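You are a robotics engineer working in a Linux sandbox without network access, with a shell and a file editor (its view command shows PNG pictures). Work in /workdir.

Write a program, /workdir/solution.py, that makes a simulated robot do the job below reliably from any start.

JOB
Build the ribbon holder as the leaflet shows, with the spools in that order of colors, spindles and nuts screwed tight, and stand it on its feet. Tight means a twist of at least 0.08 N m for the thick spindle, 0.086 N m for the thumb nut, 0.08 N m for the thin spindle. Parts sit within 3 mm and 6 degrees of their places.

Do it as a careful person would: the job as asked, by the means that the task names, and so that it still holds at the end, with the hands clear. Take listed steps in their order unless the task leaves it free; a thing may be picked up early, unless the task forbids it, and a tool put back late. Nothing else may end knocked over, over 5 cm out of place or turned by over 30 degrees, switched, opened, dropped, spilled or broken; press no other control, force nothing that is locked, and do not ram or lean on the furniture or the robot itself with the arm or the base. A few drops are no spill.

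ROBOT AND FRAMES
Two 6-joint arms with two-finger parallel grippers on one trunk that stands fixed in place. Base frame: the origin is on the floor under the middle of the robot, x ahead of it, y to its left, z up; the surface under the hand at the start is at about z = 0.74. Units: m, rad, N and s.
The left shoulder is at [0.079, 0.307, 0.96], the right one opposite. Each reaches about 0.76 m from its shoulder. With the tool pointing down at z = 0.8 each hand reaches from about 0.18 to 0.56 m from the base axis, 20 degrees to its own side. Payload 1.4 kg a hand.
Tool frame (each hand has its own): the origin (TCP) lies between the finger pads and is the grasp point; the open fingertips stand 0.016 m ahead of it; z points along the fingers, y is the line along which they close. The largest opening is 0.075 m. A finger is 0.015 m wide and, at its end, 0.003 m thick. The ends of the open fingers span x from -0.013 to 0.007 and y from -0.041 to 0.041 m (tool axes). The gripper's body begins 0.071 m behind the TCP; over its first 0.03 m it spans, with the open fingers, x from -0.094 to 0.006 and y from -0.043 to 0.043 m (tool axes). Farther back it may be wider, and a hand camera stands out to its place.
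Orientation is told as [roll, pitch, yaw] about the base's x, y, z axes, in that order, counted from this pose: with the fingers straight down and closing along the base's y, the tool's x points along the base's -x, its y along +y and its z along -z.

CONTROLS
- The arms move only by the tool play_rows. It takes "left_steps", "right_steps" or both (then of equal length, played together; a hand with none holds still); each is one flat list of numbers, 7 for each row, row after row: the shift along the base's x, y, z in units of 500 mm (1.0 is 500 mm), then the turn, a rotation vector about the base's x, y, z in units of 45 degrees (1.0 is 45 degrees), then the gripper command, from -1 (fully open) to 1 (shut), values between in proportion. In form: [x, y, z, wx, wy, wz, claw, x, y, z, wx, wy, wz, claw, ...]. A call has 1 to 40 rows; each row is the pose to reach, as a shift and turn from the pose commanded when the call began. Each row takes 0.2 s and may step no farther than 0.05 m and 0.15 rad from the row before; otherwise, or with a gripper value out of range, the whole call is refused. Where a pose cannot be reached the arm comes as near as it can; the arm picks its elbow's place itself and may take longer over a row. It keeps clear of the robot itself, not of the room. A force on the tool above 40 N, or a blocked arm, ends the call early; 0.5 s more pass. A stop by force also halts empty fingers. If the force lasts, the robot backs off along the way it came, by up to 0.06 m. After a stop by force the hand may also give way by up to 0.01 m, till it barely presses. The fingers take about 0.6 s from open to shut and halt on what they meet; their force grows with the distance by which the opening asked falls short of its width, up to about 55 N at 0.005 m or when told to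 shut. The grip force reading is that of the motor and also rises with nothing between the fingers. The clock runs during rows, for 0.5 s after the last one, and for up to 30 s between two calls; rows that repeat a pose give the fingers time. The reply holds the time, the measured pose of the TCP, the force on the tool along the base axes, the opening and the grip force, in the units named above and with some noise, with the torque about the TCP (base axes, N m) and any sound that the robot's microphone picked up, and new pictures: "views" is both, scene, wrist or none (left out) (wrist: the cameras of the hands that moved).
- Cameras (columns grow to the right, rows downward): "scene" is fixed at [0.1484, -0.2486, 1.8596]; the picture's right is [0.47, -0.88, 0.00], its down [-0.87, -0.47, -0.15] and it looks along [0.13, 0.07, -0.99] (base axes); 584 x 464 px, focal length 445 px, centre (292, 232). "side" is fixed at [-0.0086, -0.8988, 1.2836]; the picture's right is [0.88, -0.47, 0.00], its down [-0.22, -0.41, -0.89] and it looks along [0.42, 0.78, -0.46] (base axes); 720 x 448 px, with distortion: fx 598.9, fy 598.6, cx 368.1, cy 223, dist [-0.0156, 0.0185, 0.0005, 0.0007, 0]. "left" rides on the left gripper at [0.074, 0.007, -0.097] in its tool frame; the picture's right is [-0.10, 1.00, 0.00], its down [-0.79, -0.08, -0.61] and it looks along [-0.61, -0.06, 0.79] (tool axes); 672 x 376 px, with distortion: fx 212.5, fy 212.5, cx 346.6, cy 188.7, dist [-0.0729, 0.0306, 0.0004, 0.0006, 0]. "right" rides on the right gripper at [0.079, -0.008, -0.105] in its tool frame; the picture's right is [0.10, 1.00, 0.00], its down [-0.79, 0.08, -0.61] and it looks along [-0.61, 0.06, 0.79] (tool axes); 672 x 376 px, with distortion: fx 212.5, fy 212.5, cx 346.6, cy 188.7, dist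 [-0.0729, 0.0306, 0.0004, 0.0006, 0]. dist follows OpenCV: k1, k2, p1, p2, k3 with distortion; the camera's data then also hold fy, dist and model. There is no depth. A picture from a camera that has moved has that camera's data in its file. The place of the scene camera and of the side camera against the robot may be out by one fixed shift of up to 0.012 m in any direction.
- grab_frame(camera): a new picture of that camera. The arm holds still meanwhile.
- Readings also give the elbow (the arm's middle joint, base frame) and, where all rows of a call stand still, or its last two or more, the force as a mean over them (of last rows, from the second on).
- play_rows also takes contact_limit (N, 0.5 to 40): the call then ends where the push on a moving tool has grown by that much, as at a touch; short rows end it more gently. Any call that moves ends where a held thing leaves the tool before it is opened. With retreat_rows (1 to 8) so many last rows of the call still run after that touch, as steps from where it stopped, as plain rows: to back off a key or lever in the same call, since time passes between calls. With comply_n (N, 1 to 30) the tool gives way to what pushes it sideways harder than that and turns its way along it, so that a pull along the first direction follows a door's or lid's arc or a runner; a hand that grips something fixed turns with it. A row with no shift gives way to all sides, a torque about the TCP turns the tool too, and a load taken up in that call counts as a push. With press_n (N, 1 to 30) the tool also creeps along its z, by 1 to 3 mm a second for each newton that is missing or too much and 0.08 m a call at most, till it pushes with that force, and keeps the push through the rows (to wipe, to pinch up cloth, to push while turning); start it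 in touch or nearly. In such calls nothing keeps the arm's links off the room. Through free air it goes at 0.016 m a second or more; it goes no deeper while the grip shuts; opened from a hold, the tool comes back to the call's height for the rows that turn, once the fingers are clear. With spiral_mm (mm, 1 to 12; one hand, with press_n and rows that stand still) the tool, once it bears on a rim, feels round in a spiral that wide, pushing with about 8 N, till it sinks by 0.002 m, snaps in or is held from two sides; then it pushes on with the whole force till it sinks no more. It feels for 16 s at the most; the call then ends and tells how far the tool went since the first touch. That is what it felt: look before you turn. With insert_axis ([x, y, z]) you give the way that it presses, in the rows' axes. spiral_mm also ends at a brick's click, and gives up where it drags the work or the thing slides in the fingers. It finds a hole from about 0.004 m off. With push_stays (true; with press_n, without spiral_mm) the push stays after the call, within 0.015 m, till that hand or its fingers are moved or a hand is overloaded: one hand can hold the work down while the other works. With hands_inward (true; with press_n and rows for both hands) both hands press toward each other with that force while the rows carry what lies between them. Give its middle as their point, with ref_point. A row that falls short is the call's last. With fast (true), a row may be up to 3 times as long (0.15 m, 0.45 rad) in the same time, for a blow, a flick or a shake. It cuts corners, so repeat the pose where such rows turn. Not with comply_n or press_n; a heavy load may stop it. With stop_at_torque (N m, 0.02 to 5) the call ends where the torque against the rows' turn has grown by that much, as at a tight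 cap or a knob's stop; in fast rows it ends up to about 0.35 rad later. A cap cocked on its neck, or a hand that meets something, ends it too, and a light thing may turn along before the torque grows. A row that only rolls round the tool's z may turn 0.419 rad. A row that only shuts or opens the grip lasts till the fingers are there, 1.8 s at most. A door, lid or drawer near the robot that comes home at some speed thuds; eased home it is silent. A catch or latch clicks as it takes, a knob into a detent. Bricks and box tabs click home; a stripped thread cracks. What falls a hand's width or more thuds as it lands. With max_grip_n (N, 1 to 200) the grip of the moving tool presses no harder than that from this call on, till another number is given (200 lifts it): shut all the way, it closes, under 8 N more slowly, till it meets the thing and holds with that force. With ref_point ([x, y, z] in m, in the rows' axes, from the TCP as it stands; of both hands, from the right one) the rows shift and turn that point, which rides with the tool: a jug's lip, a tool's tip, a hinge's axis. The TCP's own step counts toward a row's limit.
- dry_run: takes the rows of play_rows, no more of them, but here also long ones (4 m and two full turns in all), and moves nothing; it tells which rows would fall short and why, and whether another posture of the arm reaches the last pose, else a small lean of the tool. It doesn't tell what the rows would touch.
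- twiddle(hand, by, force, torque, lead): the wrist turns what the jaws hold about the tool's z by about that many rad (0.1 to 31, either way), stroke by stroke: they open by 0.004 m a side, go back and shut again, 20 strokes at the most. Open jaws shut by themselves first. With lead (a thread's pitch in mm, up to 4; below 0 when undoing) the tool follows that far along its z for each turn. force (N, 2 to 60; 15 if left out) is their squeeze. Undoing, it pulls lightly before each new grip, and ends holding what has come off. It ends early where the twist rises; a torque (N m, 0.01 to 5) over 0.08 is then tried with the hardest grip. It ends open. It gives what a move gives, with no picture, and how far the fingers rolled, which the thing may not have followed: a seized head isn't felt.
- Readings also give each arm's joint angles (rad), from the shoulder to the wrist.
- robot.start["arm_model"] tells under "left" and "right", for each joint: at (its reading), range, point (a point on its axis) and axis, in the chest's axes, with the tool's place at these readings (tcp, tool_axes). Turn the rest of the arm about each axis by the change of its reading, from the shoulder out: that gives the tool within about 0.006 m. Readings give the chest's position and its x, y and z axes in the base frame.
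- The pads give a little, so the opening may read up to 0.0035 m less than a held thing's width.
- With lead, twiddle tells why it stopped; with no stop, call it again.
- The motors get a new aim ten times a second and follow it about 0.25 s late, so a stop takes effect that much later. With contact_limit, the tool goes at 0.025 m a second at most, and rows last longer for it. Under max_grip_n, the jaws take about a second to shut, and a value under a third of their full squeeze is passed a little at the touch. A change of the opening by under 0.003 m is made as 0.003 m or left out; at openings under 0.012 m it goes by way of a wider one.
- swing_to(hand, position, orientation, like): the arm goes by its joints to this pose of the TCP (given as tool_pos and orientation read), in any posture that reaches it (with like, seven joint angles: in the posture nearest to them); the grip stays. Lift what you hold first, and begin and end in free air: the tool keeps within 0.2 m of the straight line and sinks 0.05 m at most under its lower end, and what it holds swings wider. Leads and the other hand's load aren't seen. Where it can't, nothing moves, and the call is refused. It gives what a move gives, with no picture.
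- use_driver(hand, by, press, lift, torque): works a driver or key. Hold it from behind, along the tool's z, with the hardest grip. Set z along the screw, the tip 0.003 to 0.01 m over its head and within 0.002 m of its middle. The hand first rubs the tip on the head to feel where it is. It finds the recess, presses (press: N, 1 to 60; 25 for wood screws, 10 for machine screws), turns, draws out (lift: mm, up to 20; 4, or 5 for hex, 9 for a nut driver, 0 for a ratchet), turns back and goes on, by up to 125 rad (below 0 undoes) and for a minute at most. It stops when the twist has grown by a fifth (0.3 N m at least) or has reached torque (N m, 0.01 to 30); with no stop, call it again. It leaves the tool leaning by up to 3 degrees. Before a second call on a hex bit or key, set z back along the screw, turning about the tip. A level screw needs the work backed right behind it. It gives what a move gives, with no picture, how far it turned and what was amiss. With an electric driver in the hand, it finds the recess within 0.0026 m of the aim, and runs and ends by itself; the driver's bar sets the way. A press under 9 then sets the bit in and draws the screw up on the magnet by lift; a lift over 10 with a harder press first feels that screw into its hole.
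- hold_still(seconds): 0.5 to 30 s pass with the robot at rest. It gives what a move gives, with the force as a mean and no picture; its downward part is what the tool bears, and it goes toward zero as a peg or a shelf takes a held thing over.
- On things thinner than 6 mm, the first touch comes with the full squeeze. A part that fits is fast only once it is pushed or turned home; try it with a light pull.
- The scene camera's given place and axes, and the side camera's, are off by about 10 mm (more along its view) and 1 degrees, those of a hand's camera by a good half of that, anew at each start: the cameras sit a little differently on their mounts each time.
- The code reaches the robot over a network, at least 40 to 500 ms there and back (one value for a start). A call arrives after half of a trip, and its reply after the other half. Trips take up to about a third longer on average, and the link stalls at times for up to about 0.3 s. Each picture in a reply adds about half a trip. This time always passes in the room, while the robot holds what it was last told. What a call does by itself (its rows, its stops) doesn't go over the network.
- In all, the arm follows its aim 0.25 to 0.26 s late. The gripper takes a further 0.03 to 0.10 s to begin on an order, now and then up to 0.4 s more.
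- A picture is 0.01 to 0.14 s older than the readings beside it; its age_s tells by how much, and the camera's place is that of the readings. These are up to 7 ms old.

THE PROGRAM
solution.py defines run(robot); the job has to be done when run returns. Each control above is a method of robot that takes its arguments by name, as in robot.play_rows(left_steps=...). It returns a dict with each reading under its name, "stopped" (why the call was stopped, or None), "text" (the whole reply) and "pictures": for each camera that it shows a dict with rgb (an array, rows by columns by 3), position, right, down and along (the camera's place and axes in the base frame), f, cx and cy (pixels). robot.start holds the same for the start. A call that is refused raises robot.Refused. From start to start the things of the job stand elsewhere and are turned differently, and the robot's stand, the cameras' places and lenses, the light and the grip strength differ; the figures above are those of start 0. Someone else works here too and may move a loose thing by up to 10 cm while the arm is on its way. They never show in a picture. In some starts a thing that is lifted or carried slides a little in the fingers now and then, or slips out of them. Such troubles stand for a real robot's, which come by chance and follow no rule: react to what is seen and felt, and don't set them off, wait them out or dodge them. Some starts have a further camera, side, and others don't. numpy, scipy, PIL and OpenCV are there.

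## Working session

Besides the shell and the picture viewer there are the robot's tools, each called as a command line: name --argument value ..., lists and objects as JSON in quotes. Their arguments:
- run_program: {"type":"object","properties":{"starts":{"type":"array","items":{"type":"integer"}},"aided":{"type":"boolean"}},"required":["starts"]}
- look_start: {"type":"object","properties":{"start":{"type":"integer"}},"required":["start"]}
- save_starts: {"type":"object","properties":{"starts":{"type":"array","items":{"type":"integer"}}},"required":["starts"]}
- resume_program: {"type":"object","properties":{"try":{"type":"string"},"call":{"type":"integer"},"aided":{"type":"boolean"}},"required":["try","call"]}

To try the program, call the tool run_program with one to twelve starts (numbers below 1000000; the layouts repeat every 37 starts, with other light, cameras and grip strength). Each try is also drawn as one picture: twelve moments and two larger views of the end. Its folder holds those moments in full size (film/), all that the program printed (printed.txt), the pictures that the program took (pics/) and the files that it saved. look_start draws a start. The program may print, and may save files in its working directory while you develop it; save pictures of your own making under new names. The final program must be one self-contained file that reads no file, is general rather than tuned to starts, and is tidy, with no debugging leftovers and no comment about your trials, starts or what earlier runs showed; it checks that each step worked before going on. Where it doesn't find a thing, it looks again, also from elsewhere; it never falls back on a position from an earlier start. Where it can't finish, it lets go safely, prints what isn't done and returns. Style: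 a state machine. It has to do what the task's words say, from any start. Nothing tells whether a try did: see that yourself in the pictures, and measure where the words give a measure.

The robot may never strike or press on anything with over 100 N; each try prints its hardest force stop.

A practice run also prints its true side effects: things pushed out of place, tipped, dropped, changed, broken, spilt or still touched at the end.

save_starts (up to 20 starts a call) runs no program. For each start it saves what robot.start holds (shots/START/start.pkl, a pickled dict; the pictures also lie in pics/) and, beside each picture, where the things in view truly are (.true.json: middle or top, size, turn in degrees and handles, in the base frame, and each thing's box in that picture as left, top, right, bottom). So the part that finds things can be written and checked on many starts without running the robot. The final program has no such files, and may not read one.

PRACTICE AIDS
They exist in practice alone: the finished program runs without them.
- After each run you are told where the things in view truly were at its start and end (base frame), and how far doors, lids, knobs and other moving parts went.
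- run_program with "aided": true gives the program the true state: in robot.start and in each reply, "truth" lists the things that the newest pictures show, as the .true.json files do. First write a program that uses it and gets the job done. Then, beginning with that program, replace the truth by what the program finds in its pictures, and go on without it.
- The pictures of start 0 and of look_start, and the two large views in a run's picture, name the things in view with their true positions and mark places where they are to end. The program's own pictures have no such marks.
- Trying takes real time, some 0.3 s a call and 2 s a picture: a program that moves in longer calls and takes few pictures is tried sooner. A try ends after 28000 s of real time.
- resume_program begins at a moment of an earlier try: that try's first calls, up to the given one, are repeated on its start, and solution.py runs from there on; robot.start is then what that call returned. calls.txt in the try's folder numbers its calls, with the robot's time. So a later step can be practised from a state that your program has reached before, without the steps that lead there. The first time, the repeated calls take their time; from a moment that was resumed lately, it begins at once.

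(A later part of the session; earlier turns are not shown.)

```bash
cd /workdir; cat src/p8c_hands.py
```

```text
# ---------------------------------------------------------------------------
# Handling things
# ---------------------------------------------------------------------------

LIGHT_GRIP, FIRM_GRIP = 25, 55
ROLL, PRESS = 1.9, 0.032


def likeliest_spot(misses, capture=0.001):
    """Where best to try for a hole next, counted from where it was seen, after misses at some spots."""
    spots = grid(0.0005, 0.005, 0.005)
    near = np.exp(-0.5 * (cdist(spots, np.reshape(misses, (-1, 3))) / capture) ** 2)
    chances = np.exp(-0.5 * (spots ** 2).sum(1) / 0.0016 ** 2) * (1 - 0.8 * near).prod(1)
    return spots[chances.argmax()]


class Hands:
    """The skills of which the steps of the job are made.

    `drift` is how far beside its aim the right hand's load has lately come down.
    """

    def __init__(self, scene, eyes):
        self.scene, self.eyes = scene, eyes
        self.left, self.right = scene.arms
        self.spots_tried = collections.defaultdict(list)
        self.drift = np.zeros(3)

    @property
    def holder(self):
        return self.scene.things[HOLDER]

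    def withdraw(self, arm, distance=0.045, direction=None):
        """Draws a hand straight back, or along a direction, as far as it can reach."""
        pose = arm.pose
        direction = -pose.axis if direction is None else direction
        rows = [arm.solve(pose.shifted(part * direction))
                for part in np.linspace(0, distance, 2 + int(distance / 0.012))[1:]]
        arm.shake([row for row in rows if joint_room(row) > -0.05] or rows[:1], fading=3)

    def pick(self, arm, thing, leans):
        """Takes up a round thing, after a last look from just above or, if that doesn't show it, from elsewhere."""
        self.scene.make_way(arm)
        opening, grasp, seen = thing.width + 2 * FINGER_ROOM, None, False
        for _ in range(5):
            grasp = grasp_for(self.scene, arm, thing, leans, steady=seen) or grasp
            if grasp is None:
                raise Trouble(f"the {arm.hand} hand can't get at the {thing.name}")
            above, before = grasp.pose.backed(0.055), thing.pose
            if seen and span(above.p - arm.pose.p) < 0.015 and angle_between(
                    above.R[:, 1], arm.pose.R[:, 1]) < 0.3:
                break
            arm.set_opening(opening)
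            seen = self.eyes.locate(thing, self.scene.view_from(arm, above))
            if not seen:
                self.eyes.find(thing)
                self.scene.make_way(arm)
                seen = span(thing.pose.p - before.p) < 0.006
                if seen:
                    arm.set_opening(opening)
                    self.scene.travel(arm, above)
            shift = thing.pose.p - before.p
            still = np.linalg.norm(shift) < 0.003 and angle_between(thing.pose.axis, before.axis) < 0.1
            grasp = grasp._replace(pose=grasp.pose.shifted(shift)) if still else None
        else:
            raise Trouble(f"the {thing.name} is not where it seemed to be")
        self.take(arm, thing, grasp.pose, grasp.held, 0.055)
        self.withdraw(arm, 0.03)

    def take(self, arm, thing, pose, held, distance):
        """Goes in along the fingers, from some distance, and grips a thing."""
        arm.shake(arm.line(pose.backed(distance), 0.01)[:-1]
                  + [arm.solve(pose.backed(part)) for part in np.linspace(distance, 0, 8)])
        if np.linalg.norm(arm.pose.p - pose.p) > 0.0025:
            arm.slide(pose)
        arm.grip(thing, LIGHT_GRIP if thing.name in SPOOLS else FIRM_GRIP)
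        arm.take_up(thing, held.shifted(arm.pose.inverse()(pose.p) * (1, 0, 1)))

    def hoist(self, arm, height):
        """Lifts an arm's load by a small height; returns how much higher it had to aim."""
        start = arm.pose
        for rise in height + np.array([0.003, 0.009, 0.015]):
            arm.slide(start.shifted(rise * UP), fading=3, free=False)
            if arm.pose.p[2] - start.p[2] > height:
                break
        return rise

    def put_aside(self, arm, holder_goal=None):
        """Sets an arm's load down at a free place on the board, as nearly level as may be."""
        thing, held = arm.load, arm.held
        opening = min(WIDEST, thing.width + 2 * FINGER_ROOM)
        places = free_places(self.scene, arm, holder_goal)
        for tilt in np.sign(held.axis[0]) * np.array([0.0, 0.3, *NUT_TILTS[1:3] * (thing.name in NUTS)]):
            for place in places[:150]:
                level = resting(self.scene, thing, place.p, about(1, -tilt)).p[2]
                stance = best_stance(self.scene, arm, Pose((*place.p[:2], level + 0.001)),
                                     [held.turned(about(1, tilt))], opening, but=[thing])
                if stance:
                    self.scene.travel(arm, stance.pose.backed(0.02).shifted(0.015 * UP))
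                    arm.slide(stance.pose, 0.007, fading=6, free=False)
                    arm.let_go(FINGER_ROOM)
                    axes = thing.pose.R if abs(tilt) > 0.5 else np.eye(3)
                    thing.pose = resting(self.scene, thing, middle_of(thing), axes)
                    self.withdraw(arm)
                    return
        raise Trouble(f"there is no free place for the {thing.name}")

    def put_back(self, arm):
        """Returns an arm's load to where it was taken from."""
        pose = arm.origin @ arm.held.inverse()
        self.scene.travel(arm, pose.shifted(0.025 * UP))
        arm.slide(pose, 0.004, fading=6, free=False)
        arm.let_go(FINGER_ROOM)
        self.withdraw(arm)

    def lift_clear(self):
        """Lifts the right hand's load off the holder."""
        arm, height = self.right, 0.03
        if arm.load.name in SPOOLS:
            height = BOARD + PANEL + BODY + STUD + 0.016 + arm.load.height - (arm.pose @ arm.held).p[2]
        self.withdraw(arm, max(0.01, height), UP)

    def come_to_rest(self, arm):
        """Stops an arm pressing, and notes where its load may lie if it is gone."""
        if arm.load and not arm.holds(arm.load):
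            thing, arm.load = arm.load, None
            pose = arm.pose @ arm.held
            if thing is self.holder:
                thing.pose = settled(pose)
            elif thing.name in LOOSE:
                thing.pose = resting(self.scene, thing, pose.p, np.eye(3))
            else:
                thing.pose = arm.origin
        if np.linalg.norm(arm.aim.p - read_pose(arm.link.reply, arm.hand).p) > 0.01:
            arm.relax()

    def free(self, arm):
        """Leaves a hand empty and clear of things, whatever it was doing."""
        if arm.load:
            self.put_back(arm)
        elif self.scene.clearance(arm, arm.joints) < 0.02:
            if arm.claw > 0.99 and arm.opening > 0.002:
                arm.set_opening(arm.opening + 2 * FINGER_ROOM)
            self.withdraw(arm)

    def relocate(self, thing, holder_goal=None, bias=0.3):
        """Moves a loose part, if a hand can get at it, to where it is out of the way and handy.

        `bias` is how much worse the right hand's grasp may be than the left one's.
        """
        grasps = {arm: grasp_for(self.scene, arm, thing, ANY_LEAN) for arm in self.scene.arms}
        if any(grasps.values()):
            arm = min(filter(grasps.get, grasps), key=lambda arm: grasps[arm].cost + bias * (arm is self.left))
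            self.pick(arm, thing, ANY_LEAN)
            self.put_aside(arm, holder_goal)
        elif min(span(thing.pose.p - root) for root in ROOT.values()) > 0.5:
            self.rake(thing)
        else:
            self.eyes.find(thing)

    def rake(self, thing):
        """Draws a loose part that is out of reach nearer, with shut fingers laid on it."""
        self.eyes.find(thing)
        arm = min(self.scene.arms, key=lambda arm: span(thing.pose.p - ROOT[arm.hand]))
        away = thing.pose.p - ROOT[arm.hand]
        helds = [in_fingers(-0.003, lean).turned(about(2, roll), PAD)
                 for lean in (0.75, 0.9, 1.05) for roll in (-math.pi / 2, math.pi / 2)]
        others = self.scene.standing(thing)
        goals = [thing.pose.shifted(-max(0.03, span(away) - 0.59) / math.cos(aside) * heading(bearing(away) + aside))
                 for aside in (0, 0.3, -0.3, 0.6, -0.6)]
        goals.sort(key=lambda goal: -min([thing.width] + [
            gap_to(other, np.linspace(thing.pose.p, goal.p, 5) - 0.01 * UP) for other in others]))
        for goal in goals:
            stance = self.slide_stance(arm, thing, goal, helds, (0, 0, 0), 0.0)
            if stance:
                self.drag(arm, thing, goal, stance, 0.0)
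                return
        raise Trouble(f"neither hand can get at the {thing.name}")

    def fetch(self, thing, leans):
        """Takes a round part into the right hand, by way of nearer places if need be."""
        for attempt in range(5):
            if thing.name not in LOOSE or grasp_for(self.scene, self.right, thing, leans):
                break
            between = [other for other in self.scene.standing(thing) if other.name in LOOSE
                       and 0.46 < span(other.pose.p - ROOT["right"]) < span(thing.pose.p - ROOT["right"])]
            if attempt > 1 and between:
                self.relocate(min(between, key=lambda other: abs(other.pose.p[1])), bias=2.0)
            self.relocate(thing, bias=2.0 if attempt else 0.3)
        self.pick(self.right, thing, leans)

    def arrange(self, unfitness, yaws=(0.0,)):
        """Brings the holder to a place on the board that suits the next step."""
        seen = False
        for _ in range(12):
            goal, in_way = plan_slide(self.scene, self.holder, unfitness, yaws)
            if goal is None:
                return
            if not seen:
                self.eyes.find(self.holder)
                seen = True
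            elif in_way:
                for thing in in_way:
                    self.relocate(thing, goal)
                seen = False
            else:
                self.shift_holder(goal)
                self.eyes.find(self.holder)
        raise Trouble("the holder won't go to its place")

    def slide_stance(self, arm, thing, goal, helds, spot, opening):
        """The best stance at a spot of a thing that stays in reach all the way to a goal."""
        moves = [pose @ thing.pose.inverse() for pose in track(thing.pose, goal, 0.04)]

        def way(pose):
            return [move @ pose for move in moves] + [
                end.shifted(0.03 * UP) for end in (pose, moves[-1] @ pose)]

        return best_stance(self.scene, arm, thing.pose @ Pose(spot), helds, opening, way, [thing])

    def drag(self, arm, thing, goal, stance, opening):
        """Slides a thing along with the fingertips pressed on it."""
        shift = (goal.p - thing.pose.p) * (1, 1, 0)
        self.scene.make_way(arm)
        arm.set_opening(opening)
        self.scene.travel(arm, stance.pose.shifted(0.03 * UP))
        arm.slide(stance.pose.shifted(0.008 * UP), 0.008, fading=5)
        pressing = stance.pose.shifted(-0.021 * UP)
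        stopped = arm.play(arm.line(pressing, 0.003))
        aimed = moved = np.zeros(3)
        for _ in range(4):
            if stopped or span(shift - moved) < 0.006 or span(aimed - moved) > 0.06:
                break
            leg = np.linspace(aimed, aimed + shift - moved, 2 + int(span(shift - moved) / 0.01))
            stopped = arm.sweep([pressing.shifted(step) for step in leg])
            aimed, moved = leg[-1], (arm.pose.p - stance.pose.p) * (1, 1, 0)
        thing.pose = thing.pose.shifted(moved)
        arm.relax()
        self.withdraw(arm, 0.04, UP)
        if stopped:
            raise Trouble(f"the {thing.name} didn't slide: {stopped}")

    def shift_holder(self, goal):
        """Moves the holder to a goal, or as far toward it as a hand can take it in one go."""
        holder, leans = self.holder, FORWARD_LEAN[:4] if self.holder.handles else FORWARD_LEAN
        helds = [in_fingers(0.003, lean) for lean in leans]
        spots = {(*HOLE[name], level): width for name, (level, width) in holder.handles.items()}
        for arm, part in itertools.product((self.right, self.left), (1.0, 0.7, 0.45)):
            stop = holder.pose.toward(goal, part)
            choices = [(self.slide_stance(arm, holder, stop, helds, spot, width + 0.024), width)
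                       for spot, width in (spots or {(-0.003, 0, 0): 0.026}).items()]
            if any(stance for stance, _ in choices):
                stance, holder.width = min((choice for choice in choices if choice[0]),
                                           key=lambda choice: choice[0].cost)
                (self.lead if spots else self.drag)(arm, holder, stop, stance, holder.width + 0.024)
                return
        raise Trouble("the holder is out of reach")

    def lead(self, arm, holder, goal, stance, opening):
        """Carries the holder, just clear of the board, by a spindle's stud or nut."""
        here = holder.pose
        self.scene.make_way(arm)
        arm.set_opening(opening)
        self.scene.travel(arm, stance.pose.backed(0.035))
        self.take(arm, holder, stance.pose, stance.pose.inverse() @ here, 0.035)
        rise = self.hoist(arm, 0.005)
        poses = [pose.shifted(rise * UP) @ arm.held.inverse() for pose in track(here, goal)]
        stopped = arm.sweep(poses)
        if stopped:
            raise Trouble(f"the holder didn't come along: {stopped}")
        arm.slide(poses[-1].shifted(-(rise + 0.002) * UP), fading=6, free=False)
        arm.let_go(0.012)
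        holder.pose = settled(holder.pose)
        self.withdraw(arm, 0.035)

    def holds_askew(self):
        """Whether the right hand has a nut too far off its own axis to turn it."""
        return self.right.load.name in NUTS and angle_between(self.right.held.axis, -UP) > 0.15

    def line_up(self, seat, plan, rise):
        """Brings the right hand's load to some height over its seat on the holder.

        `plan` picks a tool pose for the seat's pose. Returns that pose, as
        corrected by a look at the load and the holder. The look is taken from
        a little to the side, where the two don't overlap in the picture.
        """
        arm, name = self.right, self.right.load.name
        for _ in range(3):
            before = self.holder.pose
            pose = plan(before @ seat)
            placed = before.inverse() @ pose @ arm.held
            aside = 0.038 * unit(pose.R[:, 0] * (1, 1, 0))
            if name in HOLE:
                aside = (HOLE[name][0] + 0.068) * before.R[:, 0]
            view = self.scene.view_from(arm, pose.shifted(rise * UP - aside))
            self.eyes.gauge(arm, view)
            if self.holds_askew():
                raise Trouble(f"the {name} sits askew in the fingers")
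            if not self.eyes.locate(self.holder, view):
                self.eyes.find(self.holder)
                self.scene.make_way(arm)
                continue
            goal = self.holder.pose @ placed @ arm.held.inverse()
            if span(goal.p - pose.p) < 0.015 and np.linalg.norm(turn_vector(goal.R @ pose.R.T)) < 0.1:
                arm.settle(goal.shifted(rise * self.holder.pose.axis))
                return goal
        raise Trouble(f"the {name} can't be lined up with its place")

    def sink(self, touch, depth):
        """Lowers the load to some depth past a pose; returns how far past it the hand has got."""
        arm, up = self.right, self.holder.pose.axis
        hover = touch.shifted(0.006 * up)
        if (arm.pose.p - hover.p) @ up < -0.002:
            arm.shake(arm.line(arm.pose.shifted(0.005 * up), 0.005) + [arm.solve(hover)], fading=6)
        else:
            arm.slide(hover, fading=6)
        if (arm.pose.p - hover.p) @ up > 0.007:
            raise Trouble(f"the {arm.load.name} met something above its place")
        arm.slide(touch.shifted(-depth * up), 0.003, fading=6, free=False)
        return float((touch.p - arm.pose.p) @ up)

    def peck(self, touch, spot, depth, least=math.inf):
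        """Sets the load down at a spot, counted from a pose; returns how far it sank and where.

        Only what sinks less than `least` has come down unguided, and shows the drift.
        """
        arm = self.right
        sunk, tip = self.sink(touch.shifted(spot - self.drift), depth), arm.held(arm.load.bottom)
        landed = (arm.pose(tip) - touch(tip)) * (1, 1, 0)
        if sunk < least:
            self.drift = (self.drift + 0.5 * (landed - spot)).clip(-0.004, 0.004)
        return sunk, landed

    def feel_rim(self, touch, depth):
        """Corrects the pose at which the load bears on a rim, by setting it down beside the hole.

        What a picture has wrong in height, it has wrong along its line of sight.
        """
        arm = self.right
        sunk, _ = self.peck(touch, 0.005 * touch.R[:, 1] * (1, 1, 0), depth)
        sight = touch.R @ (arm.held(arm.load.bottom) - arm.mount.p)
        return touch.shifted(-sunk * sight / (sight @ self.holder.pose.axis))

    def feel_in(self, touch, depth, least):
        """Lowers the load at spot after spot, until it sinks past a rim; returns that spot."""
        tried = self.spots_tried[self.right.load.name]
        for _ in range(10):
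            sunk, landed = self.peck(touch, likeliest_spot(tried), depth, least)
            if sunk > least:
                return landed
            tried.append(landed)
        del tried[:-3]
        raise Trouble(f"the {self.right.load.name} didn't go into its place")

    def set_on(self, touch, depth):
        """Sets the load down on a hole that can't be felt, where it is likeliest; returns that spot."""
        tried = self.spots_tried[self.right.load.name]
        spot = likeliest_spot(tried, 0.0018)
        for _ in range(5):
            if span(self.peck(touch, spot, depth)[1] - spot) < 0.0012:
                break
        tried.append(spot)
        return spot

    def find_studs(self, studs, eye):
        """Sets the plain panel on the studs' tips again and again, until they go into its holes.

        `studs` is the frame of the tips as seen from `eye`, where the left
        hand's camera stays. Returns the pose to which the panel was last sent.
        """
        arm, tried = self.right, self.spots_tried["plain panel"]
        goal, spot = studs @ Pose((0, 0, PANEL)), np.zeros(3)
        for attempt in range(6):
            touch = goal @ arm.held.inverse()
            if self.sink(touch, 0.011) > 0.001:
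                arm.slide(touch.shifted(-0.021 * UP), fading=6, free=False)
            holes = self.eyes.watch(arm, self.left.look())(HOLES - PANEL * UP)
            sights = studs(HOLES) - eye
            if (holes - studs(HOLES))[:, 2].max() < -0.005:
                return goal
            tips = eye + sights * ((holes - eye)[:, 2] / sights[:, 2])[:, None]
            landed = (holes - tips).mean(0)
            twist = wrap(bearing(holes[1] - holes[0]) - bearing(tips[1] - tips[0]))
            if abs(twist) < 0.015:
                tried.append(landed)
            gain, last, spot = 0.6 if attempt else 0.9, spot, likeliest_spot(tried)
            goal = goal.turned(about(2, -gain * twist)).shifted(spot - last + gain * (last - landed))
        del tried[:-3]
        raise Trouble("the plain panel didn't go over the studs")

    def stroke(self, seat, press, **options):
        """Turns what the right hand grips clockwise, as far as the wrist goes.

        The hand presses by aiming some way below the seat. Tells whether the
        turn was stopped.
        """
        arm = self.right
        poses = orbit(arm, seat.shifted(-press * seat.axis), arm.held, arm.joints[5], ROLL, 0.13)
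        return bool(arm.sweep(poses, **options))

    def ease(self, seat, **options):
        """Takes the press off the part that the right hand grips."""
        arm = self.right
        pose = orbit(arm, seat, arm.held, arm.joints[5], ROLL, 1.0)[0]
        arm.slide(pose, 0.015, fading=2, free=False, **options)

    def regrip(self, part, seat):
        """Takes the right hand back round a part, for the next stroke."""
        arm = self.right
        arm.set_opening(part.width + 2 * FINGER_ROOM)
        if arm.sweep(orbit(arm, seat, arm.held, arm.joints[5], -ROLL, 0.3), fast=True):
            raise Trouble("the hand met something as it turned back")
        arm.grip(part, FIRM_GRIP)
```

```bash
cd /workdir; cat src/p8a_planning.py src/p8b_eyes.py
```

```text
# ---------------------------------------------------------------------------
# Planning of grasps and places
# ---------------------------------------------------------------------------

YAWS = np.radians(np.arange(0, 360, 15))
# Leans of the hand on a round part: forward to reach far, backward to work near the body.
SMALL_LEAN = (0.0, 0.13, 0.26)
FORWARD_LEAN = (*SMALL_LEAN, 0.39, 0.5, 0.6)
ANY_LEAN = (*FORWARD_LEAN, 0.75, 0.9, -0.13, -0.26, -0.39, -0.5, -0.6, -0.75, -0.9, -1.05)
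# Leans on a nut that has fallen over, and the tilts at which a nut can lie.
OVERTURNED_LEAN = tuple(side * lean for lean in (0.98, 1.12, *np.arange(1.2, 2.6, 0.15)) for side in (-1, 1))
NUT_TILTS = (0.0, 0.73, math.pi / 2, math.pi)
PAD = np.array([-0.003, 0.0, 0.009])
FINGER_ROOM, LEAST_GAP, HAND_LENGTH = 0.009, 0.0015, 0.13
Stance = collections.namedtuple("Stance", "cost pose held")


def in_fingers(tips, lean=0.0):
    """Pose in the tool's frame of a round thing, with the fingertips at a level of it."""
    axes = (about(1, -lean) @ TOOL_DOWN).T
    return Pose(PAD - (tips + 0.007 * math.cos(lean) + 0.01 * abs(math.sin(lean))) * axes[:, 2], axes)


def way_in(pose):
    """A leaning hand also needs room above, to come down past what it reaches under."""
    poses = [pose.backed(distance) for distance in (0, 0.025, 0.055)]
    return poses + [poses[-1].shifted(0.05 * span(pose.axis) * UP)]


def best_stance(scene, arm, target, helds, opening, way=way_in, but=(), yaws=YAWS,
                steady=False, least_gap=LEAST_GAP):
    """The best tool pose that has a round thing, held in one of some ways, at a target.

    `way` gives for a tool pose all those that have to be in reach and clear.
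    Near the base and near the vertical the arm is at its most exact, and with
    the elbow nearly straight it misreads forces. A `steady` hand rather stays
    turned as it is.
    """
    options, present = [], arm.pose
    for held, yaw in itertools.product(helds, yaws):
        pose = target @ Pose(R=about(2, yaw)) @ held.inverse()
        if pose.axis[2] > -0.3 or joint_room(inverse(arm.hand, pose)) < -0.1:
            continue
        stations = np.array([arm.solve(station) for station in way(pose)])
        room = joint_room(stations)
        if room > 0.0:
            hub = span(pose(-HUB_TO_TCP) - ROOT[arm.hand])
            cost = (np.interp(hub, (0.4, 0.47, 0.57), (0, 0.14, 1.0)) + 0.5 * angle_between(pose.axis, -UP)
                    + 0.3 * angle_between(pose.axis, -target.axis)
                    + max(0.0, 0.12 - room) + 2 * max(0.0, 0.7 - stations[:, 2].min())
                    + (1.0 if steady else 0.01) * np.linalg.norm(turn_vector(pose.R @ present.R.T)))
            options.append((Stance(cost, pose, held), stations))
    best, but = None, [*but, *scene.arms]
    touched = [thing for thing in scene.things.values() if thing.pose is target]
    wary = not any(thing.name in RACK_Y for thing in touched)
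    for stance, stations in sorted(options, key=lambda option: option[0].cost):
        if best and best.cost < stance.cost:
            break
        if all(scene.clearance(arm, joints, opening, but, wary) > least_gap for joints in stations):
            gap = min(scene.clearance(arm, joints, opening, [ROOM, scene.board, *touched, *but], wary)
                      for joints in stations)
            stance = stance._replace(cost=stance.cost + 25 * max(0.0, 0.012 - gap))
            if (not best or stance.cost < best.cost) and all(
                    scene.allows(arm, joints) for joints in (stations[0], stations[-1])):
                best = stance
    return best


def bite(thing, held):
    """How deep between the fingers the axis of a round thing lies, over its gripped part."""
    return -FINGER_FACE.distance(held(np.outer(np.linspace(thing.tips, -0.002, 6), UP))).min()


def grasp_for(scene, arm, thing, leans, steady=False):
    """How an arm can take a round thing, if it can.

    Where any lean will do, the grip may if need be also lie off the middle,
    and the hand turn far from the thing's axis. As a last resort, when nothing
    is left to clear away, a fingertip may touch the board.
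    """
    choices = [([in_fingers(thing.tips, lean) for lean in leans], LEAST_GAP)]
    if leans is ANY_LEAN:
        rises, asides = (0, 0.003, -0.004), (0, 0.004, -0.004, 0.008, -0.008)
        if angle_between(thing.pose.axis, UP) > 0.5:
            leans, rises, asides = leans + OVERTURNED_LEAN, (0.0045, *rises), (0.002, -0.002, *asides)
        helds = [in_fingers(thing.tips + rise, lean) @ Pose((aside, 0, 0))
                 for lean, rise, aside in itertools.product(leans, rises, asides)]
        choices.append(([held for held in helds if bite(thing, held) > 0.0055], LEAST_GAP))
        if not neighbours(scene, thing):
            choices.append(([held for held in helds if bite(thing, held) > 0.0045], -0.001))
    for helds, gap in choices:
        stance = best_stance(scene, arm, thing.pose, helds, min(WIDEST, thing.width + 2 * FINGER_ROOM),
                             steady=steady, least_gap=gap)
        if stance:
            return stance
    return None


def neighbours(scene, thing):
    """The tall things that stand within a hand's length of a loose part."""
    return [other for other in scene.standing(thing)
            if other.name not in LOOSE and gap_to(other, thing.pose.p[None]) < HAND_LENGTH]


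def orbit(arm, target, held, first, last, step):
    """Tool poses that turn a held thing on the spot, from one roll of the wrist to another."""
    def turned(yaw):
        return target @ Pose(R=about(2, yaw)) @ held.inverse()

    ends = []
    for roll in (first, last):
        yaw = 0.0
        for _ in range(4):
            yaw += wrap(arm.solve(turned(yaw))[5] - roll)
        ends.append(yaw)
    swing = first - last + wrap(ends[1] - ends[0] - (first - last))
    return [turned(ends[0] + part) for part in np.linspace(0, swing, 1 + math.ceil(abs(swing) / step))]


def gap_to(thing, points):
    """How near some points come to a thing."""
    local = thing.pose.inverse()(points)
    return min(solid.distance(local).min() for solid in thing.all_solids)


RIM = np.vstack([segment((*start, -0.005), (*end, -0.005), 0.012)[:, :3] for start, end
                 in zip(panel_outline(), np.roll(panel_outline(), -1, axis=0))]
                + [[(x, y, -0.005) for x, y in panel_outline()]])
CORNERS = np.array([(x, y * side, 0) for x, y in ((-0.045, 0.088), (0.04, 0.07)) for side in (-1, 1)])
HOLES = np.array([(*HOLE[name], 0) for name in ("thick", "thin")])


def track(start, goal, step=0.01):
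    """Poses of the holder as it slides from one place to another."""
    length = max(span(goal.p - start.p), 0.12 * abs(wrap(goal.yaw - start.yaw)))
    return [start.toward(goal, part) for part in np.linspace(0, 1, 2 + int(length / step))]


def crowds(places, thing, start, goal):
    """At which places a loose part would be in the holder's way, or too near its goal to be taken."""
    swept = np.vstack([pose(RIM) for pose in track(start, goal, 0.02)])
    return ((cdist(places[:, :2], swept[:, :2]).min(1) < thing.width / 2 + 0.02)
            | (cdist(places[:, :2], goal(RIM)[:, :2]).min(1) < 0.058))


def plan_slide(scene, holder, unfitness, yaws):
    """The best place for the holder, and the loose parts that lie in its way there."""
    here = settled(holder.pose)
    loose = [thing for thing in scene.standing() if thing.name in LOOSE]
    fixed = [scene.racks, *scene.standing(holder, *loose)]
    least_gap = min([0.012] + [gap_to(thing, here(RIM)) - 0.003 for thing in fixed])
    moves = sorted((0.12 + span(shift) + 0.04 * abs(yaw), yaw, *shift)
                   for shift in grid(0.015, 0.24, 0.3) for yaw in yaws)
    best = (unfitness(here), None, [])
    for effort, yaw, *shift in moves:
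        if effort > best[0]:
            break
        goal = here.shifted(shift).turned(about(2, yaw))
        supported = scene.on_board(goal(RIM), -0.045) and scene.on_board(goal(HOLES), 0.012)
        cost = effort + unfitness(goal) if supported else math.inf
        cost += 0.15 * (cost < best[0] and not scene.on_board(goal(RIM), -0.018))
        if cost < best[0]:
            swept = np.vstack([pose(RIM) for pose in track(here, goal, 0.02)])
            if min(gap_to(thing, swept) for thing in fixed) > least_gap:
                in_way = [thing for thing in loose if crowds(thing.pose.p[None], thing, here, goal)[0]]
                best = min(best, (cost + 0.12 * len(in_way), goal, in_way), key=lambda b: b[0])
    if best[0] == math.inf:
        raise Trouble("there is no place on the board at which the holder can be worked on")
    return best[1:]


def free_places(scene, arm, holder_goal=None):
    """Level poses on the board for an arm's load, those handiest for the right arm first."""
    thing = arm.load
    places = scene.board.pose(grid(0.015, *(BOARD_HALF - thing.width / 2 - 0.012)))
    cost = 0.3 * cdist([thing.pose.p[:2]], places[:, :2])[0] + 3 * np.maximum(0, 0.29 - places[:, 0])
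    for hand, reach, weight in (("right", 0.44, 3), ("right", 0.53, 10),
                                (arm.hand, 0.46 - 0.16 * arm.held.axis[0], 3)):
        cost += weight * np.maximum(0, cdist([ROOT[hand][:2]], places[:, :2])[0] - reach)
    for other in [scene.racks, *scene.standing(thing)]:
        local = other.pose.inverse()(places + 0.008 * UP)
        gaps = np.min([solid.distance(local) for solid in other.all_solids], 0) - thing.width / 2
        if other.name in LOOSE:
            gaps = cdist([other.pose.p[:2]], places[:, :2])[0] - (other.width + thing.width) / 2
        wanted = 0.045 if other.name in (*LOOSE, HOLDER, "racks") else 0.075
        cost += np.where(gaps < 0.018, np.inf, 4 * np.maximum(0, wanted - gaps))
    here = scene.things[HOLDER].pose
    for shift in 0.01 * grid(1, 1, 1):
        cost[crowds(places + shift, thing, here, holder_goal or here)] = np.inf
    return [Pose((*places[index, :2], BOARD + thing.height))
            for index in np.argsort(cost) if np.isfinite(cost[index])]


ON_FEET = Pose((0, 0, 0.045), about(1, -math.pi / 2))


def settled(pose):
    """The holder at rest on the board near a pose: lying on its threaded panel, or on its feet."""
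    rest = Pose((0, 0, PANEL)) if pose.axis[2] > 0.7 else ON_FEET
    return Pose((*pose.p[:2], BOARD), about(2, bearing(pose.R[:, 1]) - math.pi / 2)) @ rest


def plan_standing(scene, arm):
    """The tool pose, not far off, that stands the holder in an arm's hand on its feet."""
    feet = [(-0.045, y, z) for y in (-0.088, 0.088) for z in (-PANEL, BODY + PANEL)]
    options = []
    for place, yaw in itertools.product(scene.board.pose(grid(0.02, *BOARD_HALF)), YAWS):
        stand = Pose(place, about(2, yaw)) @ ON_FEET
        if span(place - arm.pose.p) < 0.3 and scene.on_board(stand(feet), 0.015):
            pose = stand @ arm.held.inverse()
            joints, hub = inverse(arm.hand, pose), span(pose(-HUB_TO_TCP) - ROOT[arm.hand])
            if joint_room(joints) > 0.15:
                options.append((np.linalg.norm(joints - arm.joints) + 10 * max(0.0, hub - 0.42), pose))
    for _, pose in sorted(options, key=lambda option: option[0]):
        if scene.clearance(arm, arm.solve(pose.shifted(0.012 * UP))) > 0.009:
            return pose
    raise Trouble("there is no place to stand the holder")

# ---------------------------------------------------------------------------
# Keeping track of things
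# ---------------------------------------------------------------------------

SWAYS = [turn((x, y, 0)) for x, y in itertools.product(np.radians(np.arange(-24, 25, 4)), repeat=2)]


def resting(scene, thing, place, axes):
    """The pose in which a thing with some axes rests on what is under a place."""
    corners = np.vstack([solid.corners for solid in thing.solids]) @ axes.T
    floor = BOARD if scene.on_board(place) else TABLE
    return Pose((*(place - corners.mean(0))[:2], floor - corners[:, 2].min()), axes)


def middle_of(thing):
    return thing.pose(np.vstack([solid.corners for solid in thing.solids]).mean(0))


class Eyes:
    """Finds things again and measures them, with the hands' cameras."""

    def __init__(self, scene):
        self.scene = scene

    def note_spool(self, spool, pose, view):
        """Takes over a spool's pose; one that is about level lies flat on what is under it."""
        if angle_between(pose.axis, UP) < 0.1:
            sight, level = pose.p - view.camera.p, resting(self.scene, spool, pose.p, np.eye(3)).p[2]
            pose = Pose(pose.p + sight / sight[2] * np.clip(level - pose.p[2], -0.003, 0.003))
        spool.pose = pose

    def locate_spool(self, spool, view):
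        """Looks for a spool where it was and, if it isn't there, for all of them anywhere."""
        pose, met = fit_spool(view, spool, spool.pose, self.scene.screens(spool))
        if met > 0.8 and ring_colour(view, spool, pose) in (spool.name, None):
            self.note_spool(spool, pose, view)
            return True
        found = spot_spools(view)
        for other in self.scene.standing():
            if other.name in found:
                pose = found[other.name]
                doubt = 0.01 + 0.05 * np.linalg.norm(pose.p - view.camera.p)
                if other is spool or span(pose.p - other.pose.p) > doubt:
                    self.note_spool(other, pose, view)
        return spool.name in found

    def fit_nut(self, nut, view, place):
        """Tries a nut upright, tipped onto its boss and its head's rim, on that rim alone, and upside down."""
        others = self.scene.screens(nut)
        best = (nut.pose, 0.0)
        for tilt in NUT_TILTS:
            shape = make_nut(nut.name, overturned=tilt > 1)
            for yaw in YAWS[::2] if tilt % math.pi else (0.0,):
                start = resting(self.scene, nut, place, about(2, yaw) @ about(1, tilt))
                sway = 0.15 if tilt or not self.scene.on_board(place, 0.012) else 0.01
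                pose, met = pin_down(shape, [view], start, 0.012, (0.01, 0.01, 0.003, sway, sway, sway), others)
                best = max(best, (pose, met - 0.05 * bool(tilt)), key=lambda pair: pair[1])
            if best[1] > 0.85:
                break
        pose, met = best
        brass = sample(view.warmth(), view.project(pose(circle(0.008, -0.003)[:, :3]))) > 0.6
        # The frame's x is to point down the slope, for grips with the fingers level.
        axes = about(2, bearing(pose.axis)) @ about(1, angle_between(pose.axis, UP))
        return Pose(pose.p, axes), met * (brass.mean() > 0.4)

    def guesses(self, thing, view):
        """Yields fits of a thing to a picture, first where it was and then farther off."""
        others = self.scene.screens(thing)
        if thing.name in NUTS:
            yield self.fit_nut(thing, view, middle_of(thing))
            places = [pose.p for pose in find_nuts([view], self.scene)
                      if all(span(pose.p - other.pose.p) > 0.02 for other in others)]
            for place in sorted(places, key=lambda place: span(place - thing.pose.p))[:3]:
                yield self.fit_nut(thing, view, place)
        elif thing.name in RACK_Y:
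            foot = (*thing.pose.p[:2], BOARD + RACK_TOP)
            yield pin_down(thing, [view], Pose(foot), 0.012, STANDING, others)
            starts = [Pose(foot, sway) for sway in SWAYS]
            pose, _ = search(thing, [view], starts, grid(0.002, 0.012, 0.012), others)
            pose, met = pin_down(thing, [view], pose, 0.003, STANDING, others)
            yield pose, met - 0.08
        elif thing.name == HOLDER:
            yield pin_down(thing, [view], settled(thing.pose), 0.0045, LYING_NEAR, others)
            for reach, yaws in ((0.015, (-4, 0, 4)), (0.045, range(-30, 31, 5)),
                                (0.12, range(-45, 46, 5)), (0.1, range(50, 311, 5))):
                starts = [settled(thing.pose).turned(about(2, math.radians(yaw))) for yaw in yaws]
                pose, _ = search(thing, [view], starts, grid(0.0025, reach, reach), others)
                pose, met = pin_down(thing, [view], pose, 0.003, LYING_NEAR, others, (-0.03, 0, 0.03))
                yield pose, met - min(0.12, 3 * span(pose.p - thing.pose.p))
        else:
            for reach in (0.015, 0.05):
                yield pin_down(thing, [view], thing.pose, reach, IN_SLOT, others)

    def locate(self, thing, view):
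        """Takes a thing's pose from a picture; tells whether the picture shows it."""
        if thing.name in SPOOLS:
            return self.locate_spool(thing, view)
        best = (thing.pose, 0.0)
        for count, fitted in enumerate(self.guesses(thing, view)):
            best = max(best, fitted, key=lambda pair: pair[1])
            if best[1] > (0.8, 0.66, 0.6)[min(count, 2)]:
                break
        if best[1] > 0.5:
            thing.pose = best[0]
        return best[1] > 0.5

    def viewpoint(self, arm, thing, above=0.03):
        """A stance from which an arm's camera has a good view of a thing."""
        top = max(thing.pose(solid.corners)[:, 2].max() for solid in thing.solids)
        place = Pose((*middle_of(thing)[:2], max(top + above, BOARD + 0.09)))
        aside, yaws = 0.03, YAWS
        if abs(thing.pose.axis[2]) < 0.5 and isinstance(thing.solids[0], Plate):
            aside, yaws = -0.015, bearing(thing.pose.axis) + np.array([0, math.pi]) + YAWS[:5, None] - YAWS[2]
        helds = [in_fingers(0.0, lean).shifted((aside - 0.05 * lean, 0, 0)) for lean in FORWARD_LEAN]
        return best_stance(self.scene, arm, place, helds, WIDEST, lambda pose: [pose], yaws=yaws.ravel())

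    def vantages(self, arm, points, slant, lowest=0.0):
        """Yields postures that show some points at about a slant from above, the nearest first.

        The fingertips stay above the height `lowest`.
        """
        postures, eyes, distances = postures_facing(arm, points, 80000)
        sights = eyes - (*points.mean(0)[:2], points[:, 2].max())
        costs = np.linalg.norm(sights, axis=1) + 0.25 * np.abs(np.arccos(unit(sights)[:, 2]) - slant)
        costs[np.isinf(distances).any(1)] = np.inf
        for joints in postures[np.argsort(costs)[:np.isfinite(costs).sum()]]:
            if (arm.true_pose(joints)(FINGERTIPS)[:, 2].min() > lowest
                    and self.scene.clearance(arm, joints, WIDEST) > 0.035 and self.scene.allows(arm, joints)):
                yield joints

    def look_from(self, arm, goal):
        self.scene.make_way(arm)
        if not arm.load and arm.opening < WIDEST - 0.005:
            arm.set_opening(WIDEST)
        return self.scene.view_from(arm, goal)

    def outlooks(self, thing):
        """Yields arms with goals from which to look for a thing, the likeliest first."""
        arms = [arm for arm in self.scene.arms[::-1] if not arm.load]
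        for arm in arms:
            stance = self.viewpoint(arm, thing)
            if stance:
                yield arm, stance.pose
        yield from sorted(((arm, joints) for arm in arms for joints in LOOKOUTS * MIRROR[arm.hand]),
                          key=lambda out: span(forward(out[0].hand, out[1]).p - thing.pose.p))

    def find(self, thing):
        """Looks at a thing, or for it from all around; returns the view that shows it."""
        for arm, goal in self.outlooks(thing):
            view = self.look_from(arm, goal)
            if self.locate(thing, view):
                return view
        raise Trouble(f"the {thing.name} is not to be seen")

    def gauge(self, arm, view):
        """Measures where an arm's load truly sits in its fingers."""
        thing, tool = arm.load, arm.pose
        others = self.scene.screens(thing)
        most = 0.8 if thing.name in NUTS else 0.3
        # A rod's slide and its lean look alike; which it is shows when it is set down.
        step, reach, margin = (0.025, 0, 0.05) if thing.name in HOLE else (0.05, 0.009, 0.12)
        starts = [tool @ arm.held.turned(about(1, angle), PAD) for angle in np.arange(-most, most + 0.01, step)]
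        start, _ = search(thing, [view], starts, grid(0.001, reach, 0.002, reach, axes=tool.R), others)
        as_taken, as_found = (fit(thing, [view], guess, IN_HAND, others, tool.R)
                              for guess in (tool @ arm.held, start))
        best = as_found if as_found[1] > max(0.5, as_taken[1] + margin) else as_taken
        if best[1] < 0.3:
            raise Trouble(f"the {thing.name} is not to be seen in the fingers")
        arm.held = tool.inverse() @ best[0]

    def watch(self, arm, view):
        """Where an arm's load is, in a picture of the other hand's camera."""
        thing, start = arm.load, arm.pose @ arm.held
        others = self.scene.screens(thing)
        starts = [start.turned(about(2, yaw)) for yaw in np.radians((-4, -2, 0, 2, 4))]
        pose, _ = search(thing, [view], starts, grid(0.002, 0.014, 0.014, 0.008), others)
        pose, met, _ = fit(thing, [view], pose, (0.01,) * 3 + (0.05,) * 3, others, reaches=(5, 3, 2, 1.5, 1.5))
        if met < 0.45:
            raise Trouble(f"the {thing.name} is not to be seen in the fingers")
        return pose

    def sight_studs(self, arm, holder, skipped):
        """Takes an arm to where it sees the holder from above; returns the view and the studs' frame.

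        So many of the best postures are `skipped`.
        """
        arm.set_opening(WIDEST)
        for attempt in range(3):
            before, corners = holder.pose, holder.pose(0.6 * CORNERS + (BODY + STUD + PANEL) * UP)
            vantages = self.vantages(arm, corners, 0.3, corners[0, 2] + 0.05)
            joints = next(itertools.islice(vantages, skipped + attempt, None), LOOKOUTS[-1] * MIRROR[arm.hand])
            view = self.scene.view_from(arm, joints)
            if self.locate(holder, view) and span(holder.pose.p - before.p) < 0.03:
                studs = Thing("studs", [rod_solids(name, HOLE[name])[1] for name in ("thick", "thin")])
                pose, _, _ = fit(studs, [view], holder.pose, (0.001, 0.001, 0.0003, 0, 0, 0.015),
                                 reaches=(2, 1.5, 1.5))
                return view, pose @ Pose((0, 0, BODY + STUD))
        raise Trouble(f"the {arm.hand} hand's camera doesn't see the studs")

    def refine(self, thing, view):
        """Corrects a thing's pose a little in every way; tells whether the picture bears it out."""
        others = self.scene.screens(thing)
        starts = [thing.pose.turned(about(2, yaw)) for yaw in (-0.04, 0, 0.04)]
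        pose, _ = search(thing, [view], starts, grid(0.002, 0.012, 0.012, 0.012), others)
        pose, met, _ = fit(thing, [view], pose, (0.005,) * 3 + (0.03,) * 3, others, reaches=(6, 4, 3, 2, 1.5, 1.5))
        if met > 0.45:
            thing.pose = pose
        return met > 0.45

    def lift_of_holder(self, holder, seat, view, rise):
        """How far a picture shows the holder lifted at a seat, by a hand that has risen so far, or None."""
        others, centre = self.scene.screens(holder), holder.pose(seat.p)
        tilts = np.linspace(-0.12, 0.12, 5)
        starts = [holder.pose.turned(turn(vector), centre)
                  for vector in itertools.product(tilts, tilts, np.arange(-0.42, 0.15, 0.06))]
        shifts = grid(0.002, 0.008, 0.008, rise / 2 + 0.005) + (rise / 2 + 0.002) * UP
        pose, _ = search(holder, [view], starts, shifts, others)
        pose, met, _ = fit(holder, [view], pose, (0.005,) * 3 + (0.05,) * 3, others,
                           reaches=(7, 5, 4, 3, 2, 1.5, 1.5))
        return float(pose(seat.p)[2] - centre[2]) if met > 0.5 else None

    def height_over(self, thing, holder, seat):
        """How far above its seat on the holder a part is, or None if no picture shows it there."""
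        corners = holder.pose(np.vstack([CORNERS - PANEL * UP, HOLES + (BODY + STUD) * UP]))
        views = (self.look_from(arm, joints) for arm in self.scene.arms[::-1]
                 for joints in itertools.islice(self.vantages(arm, corners, 0.8), 0, 20, 10))
        for view in itertools.chain([self.find(holder)], (v for v in views if self.locate(holder, v))):
            others, start = self.scene.screens(thing), holder.pose @ seat
            shifts = np.arange(-0.002, 0.015, 0.001)[:, None] * start.axis
            pose, _ = search(thing, [view], [start], shifts, others)
            pose, met, _ = fit(thing, [view], pose, (0.0007, 0.0007, 0.003, 0.02, 0.02, 0.01), others)
            if met > 0.5:
                return float((pose.p - start.p) @ start.axis)
        return None
```

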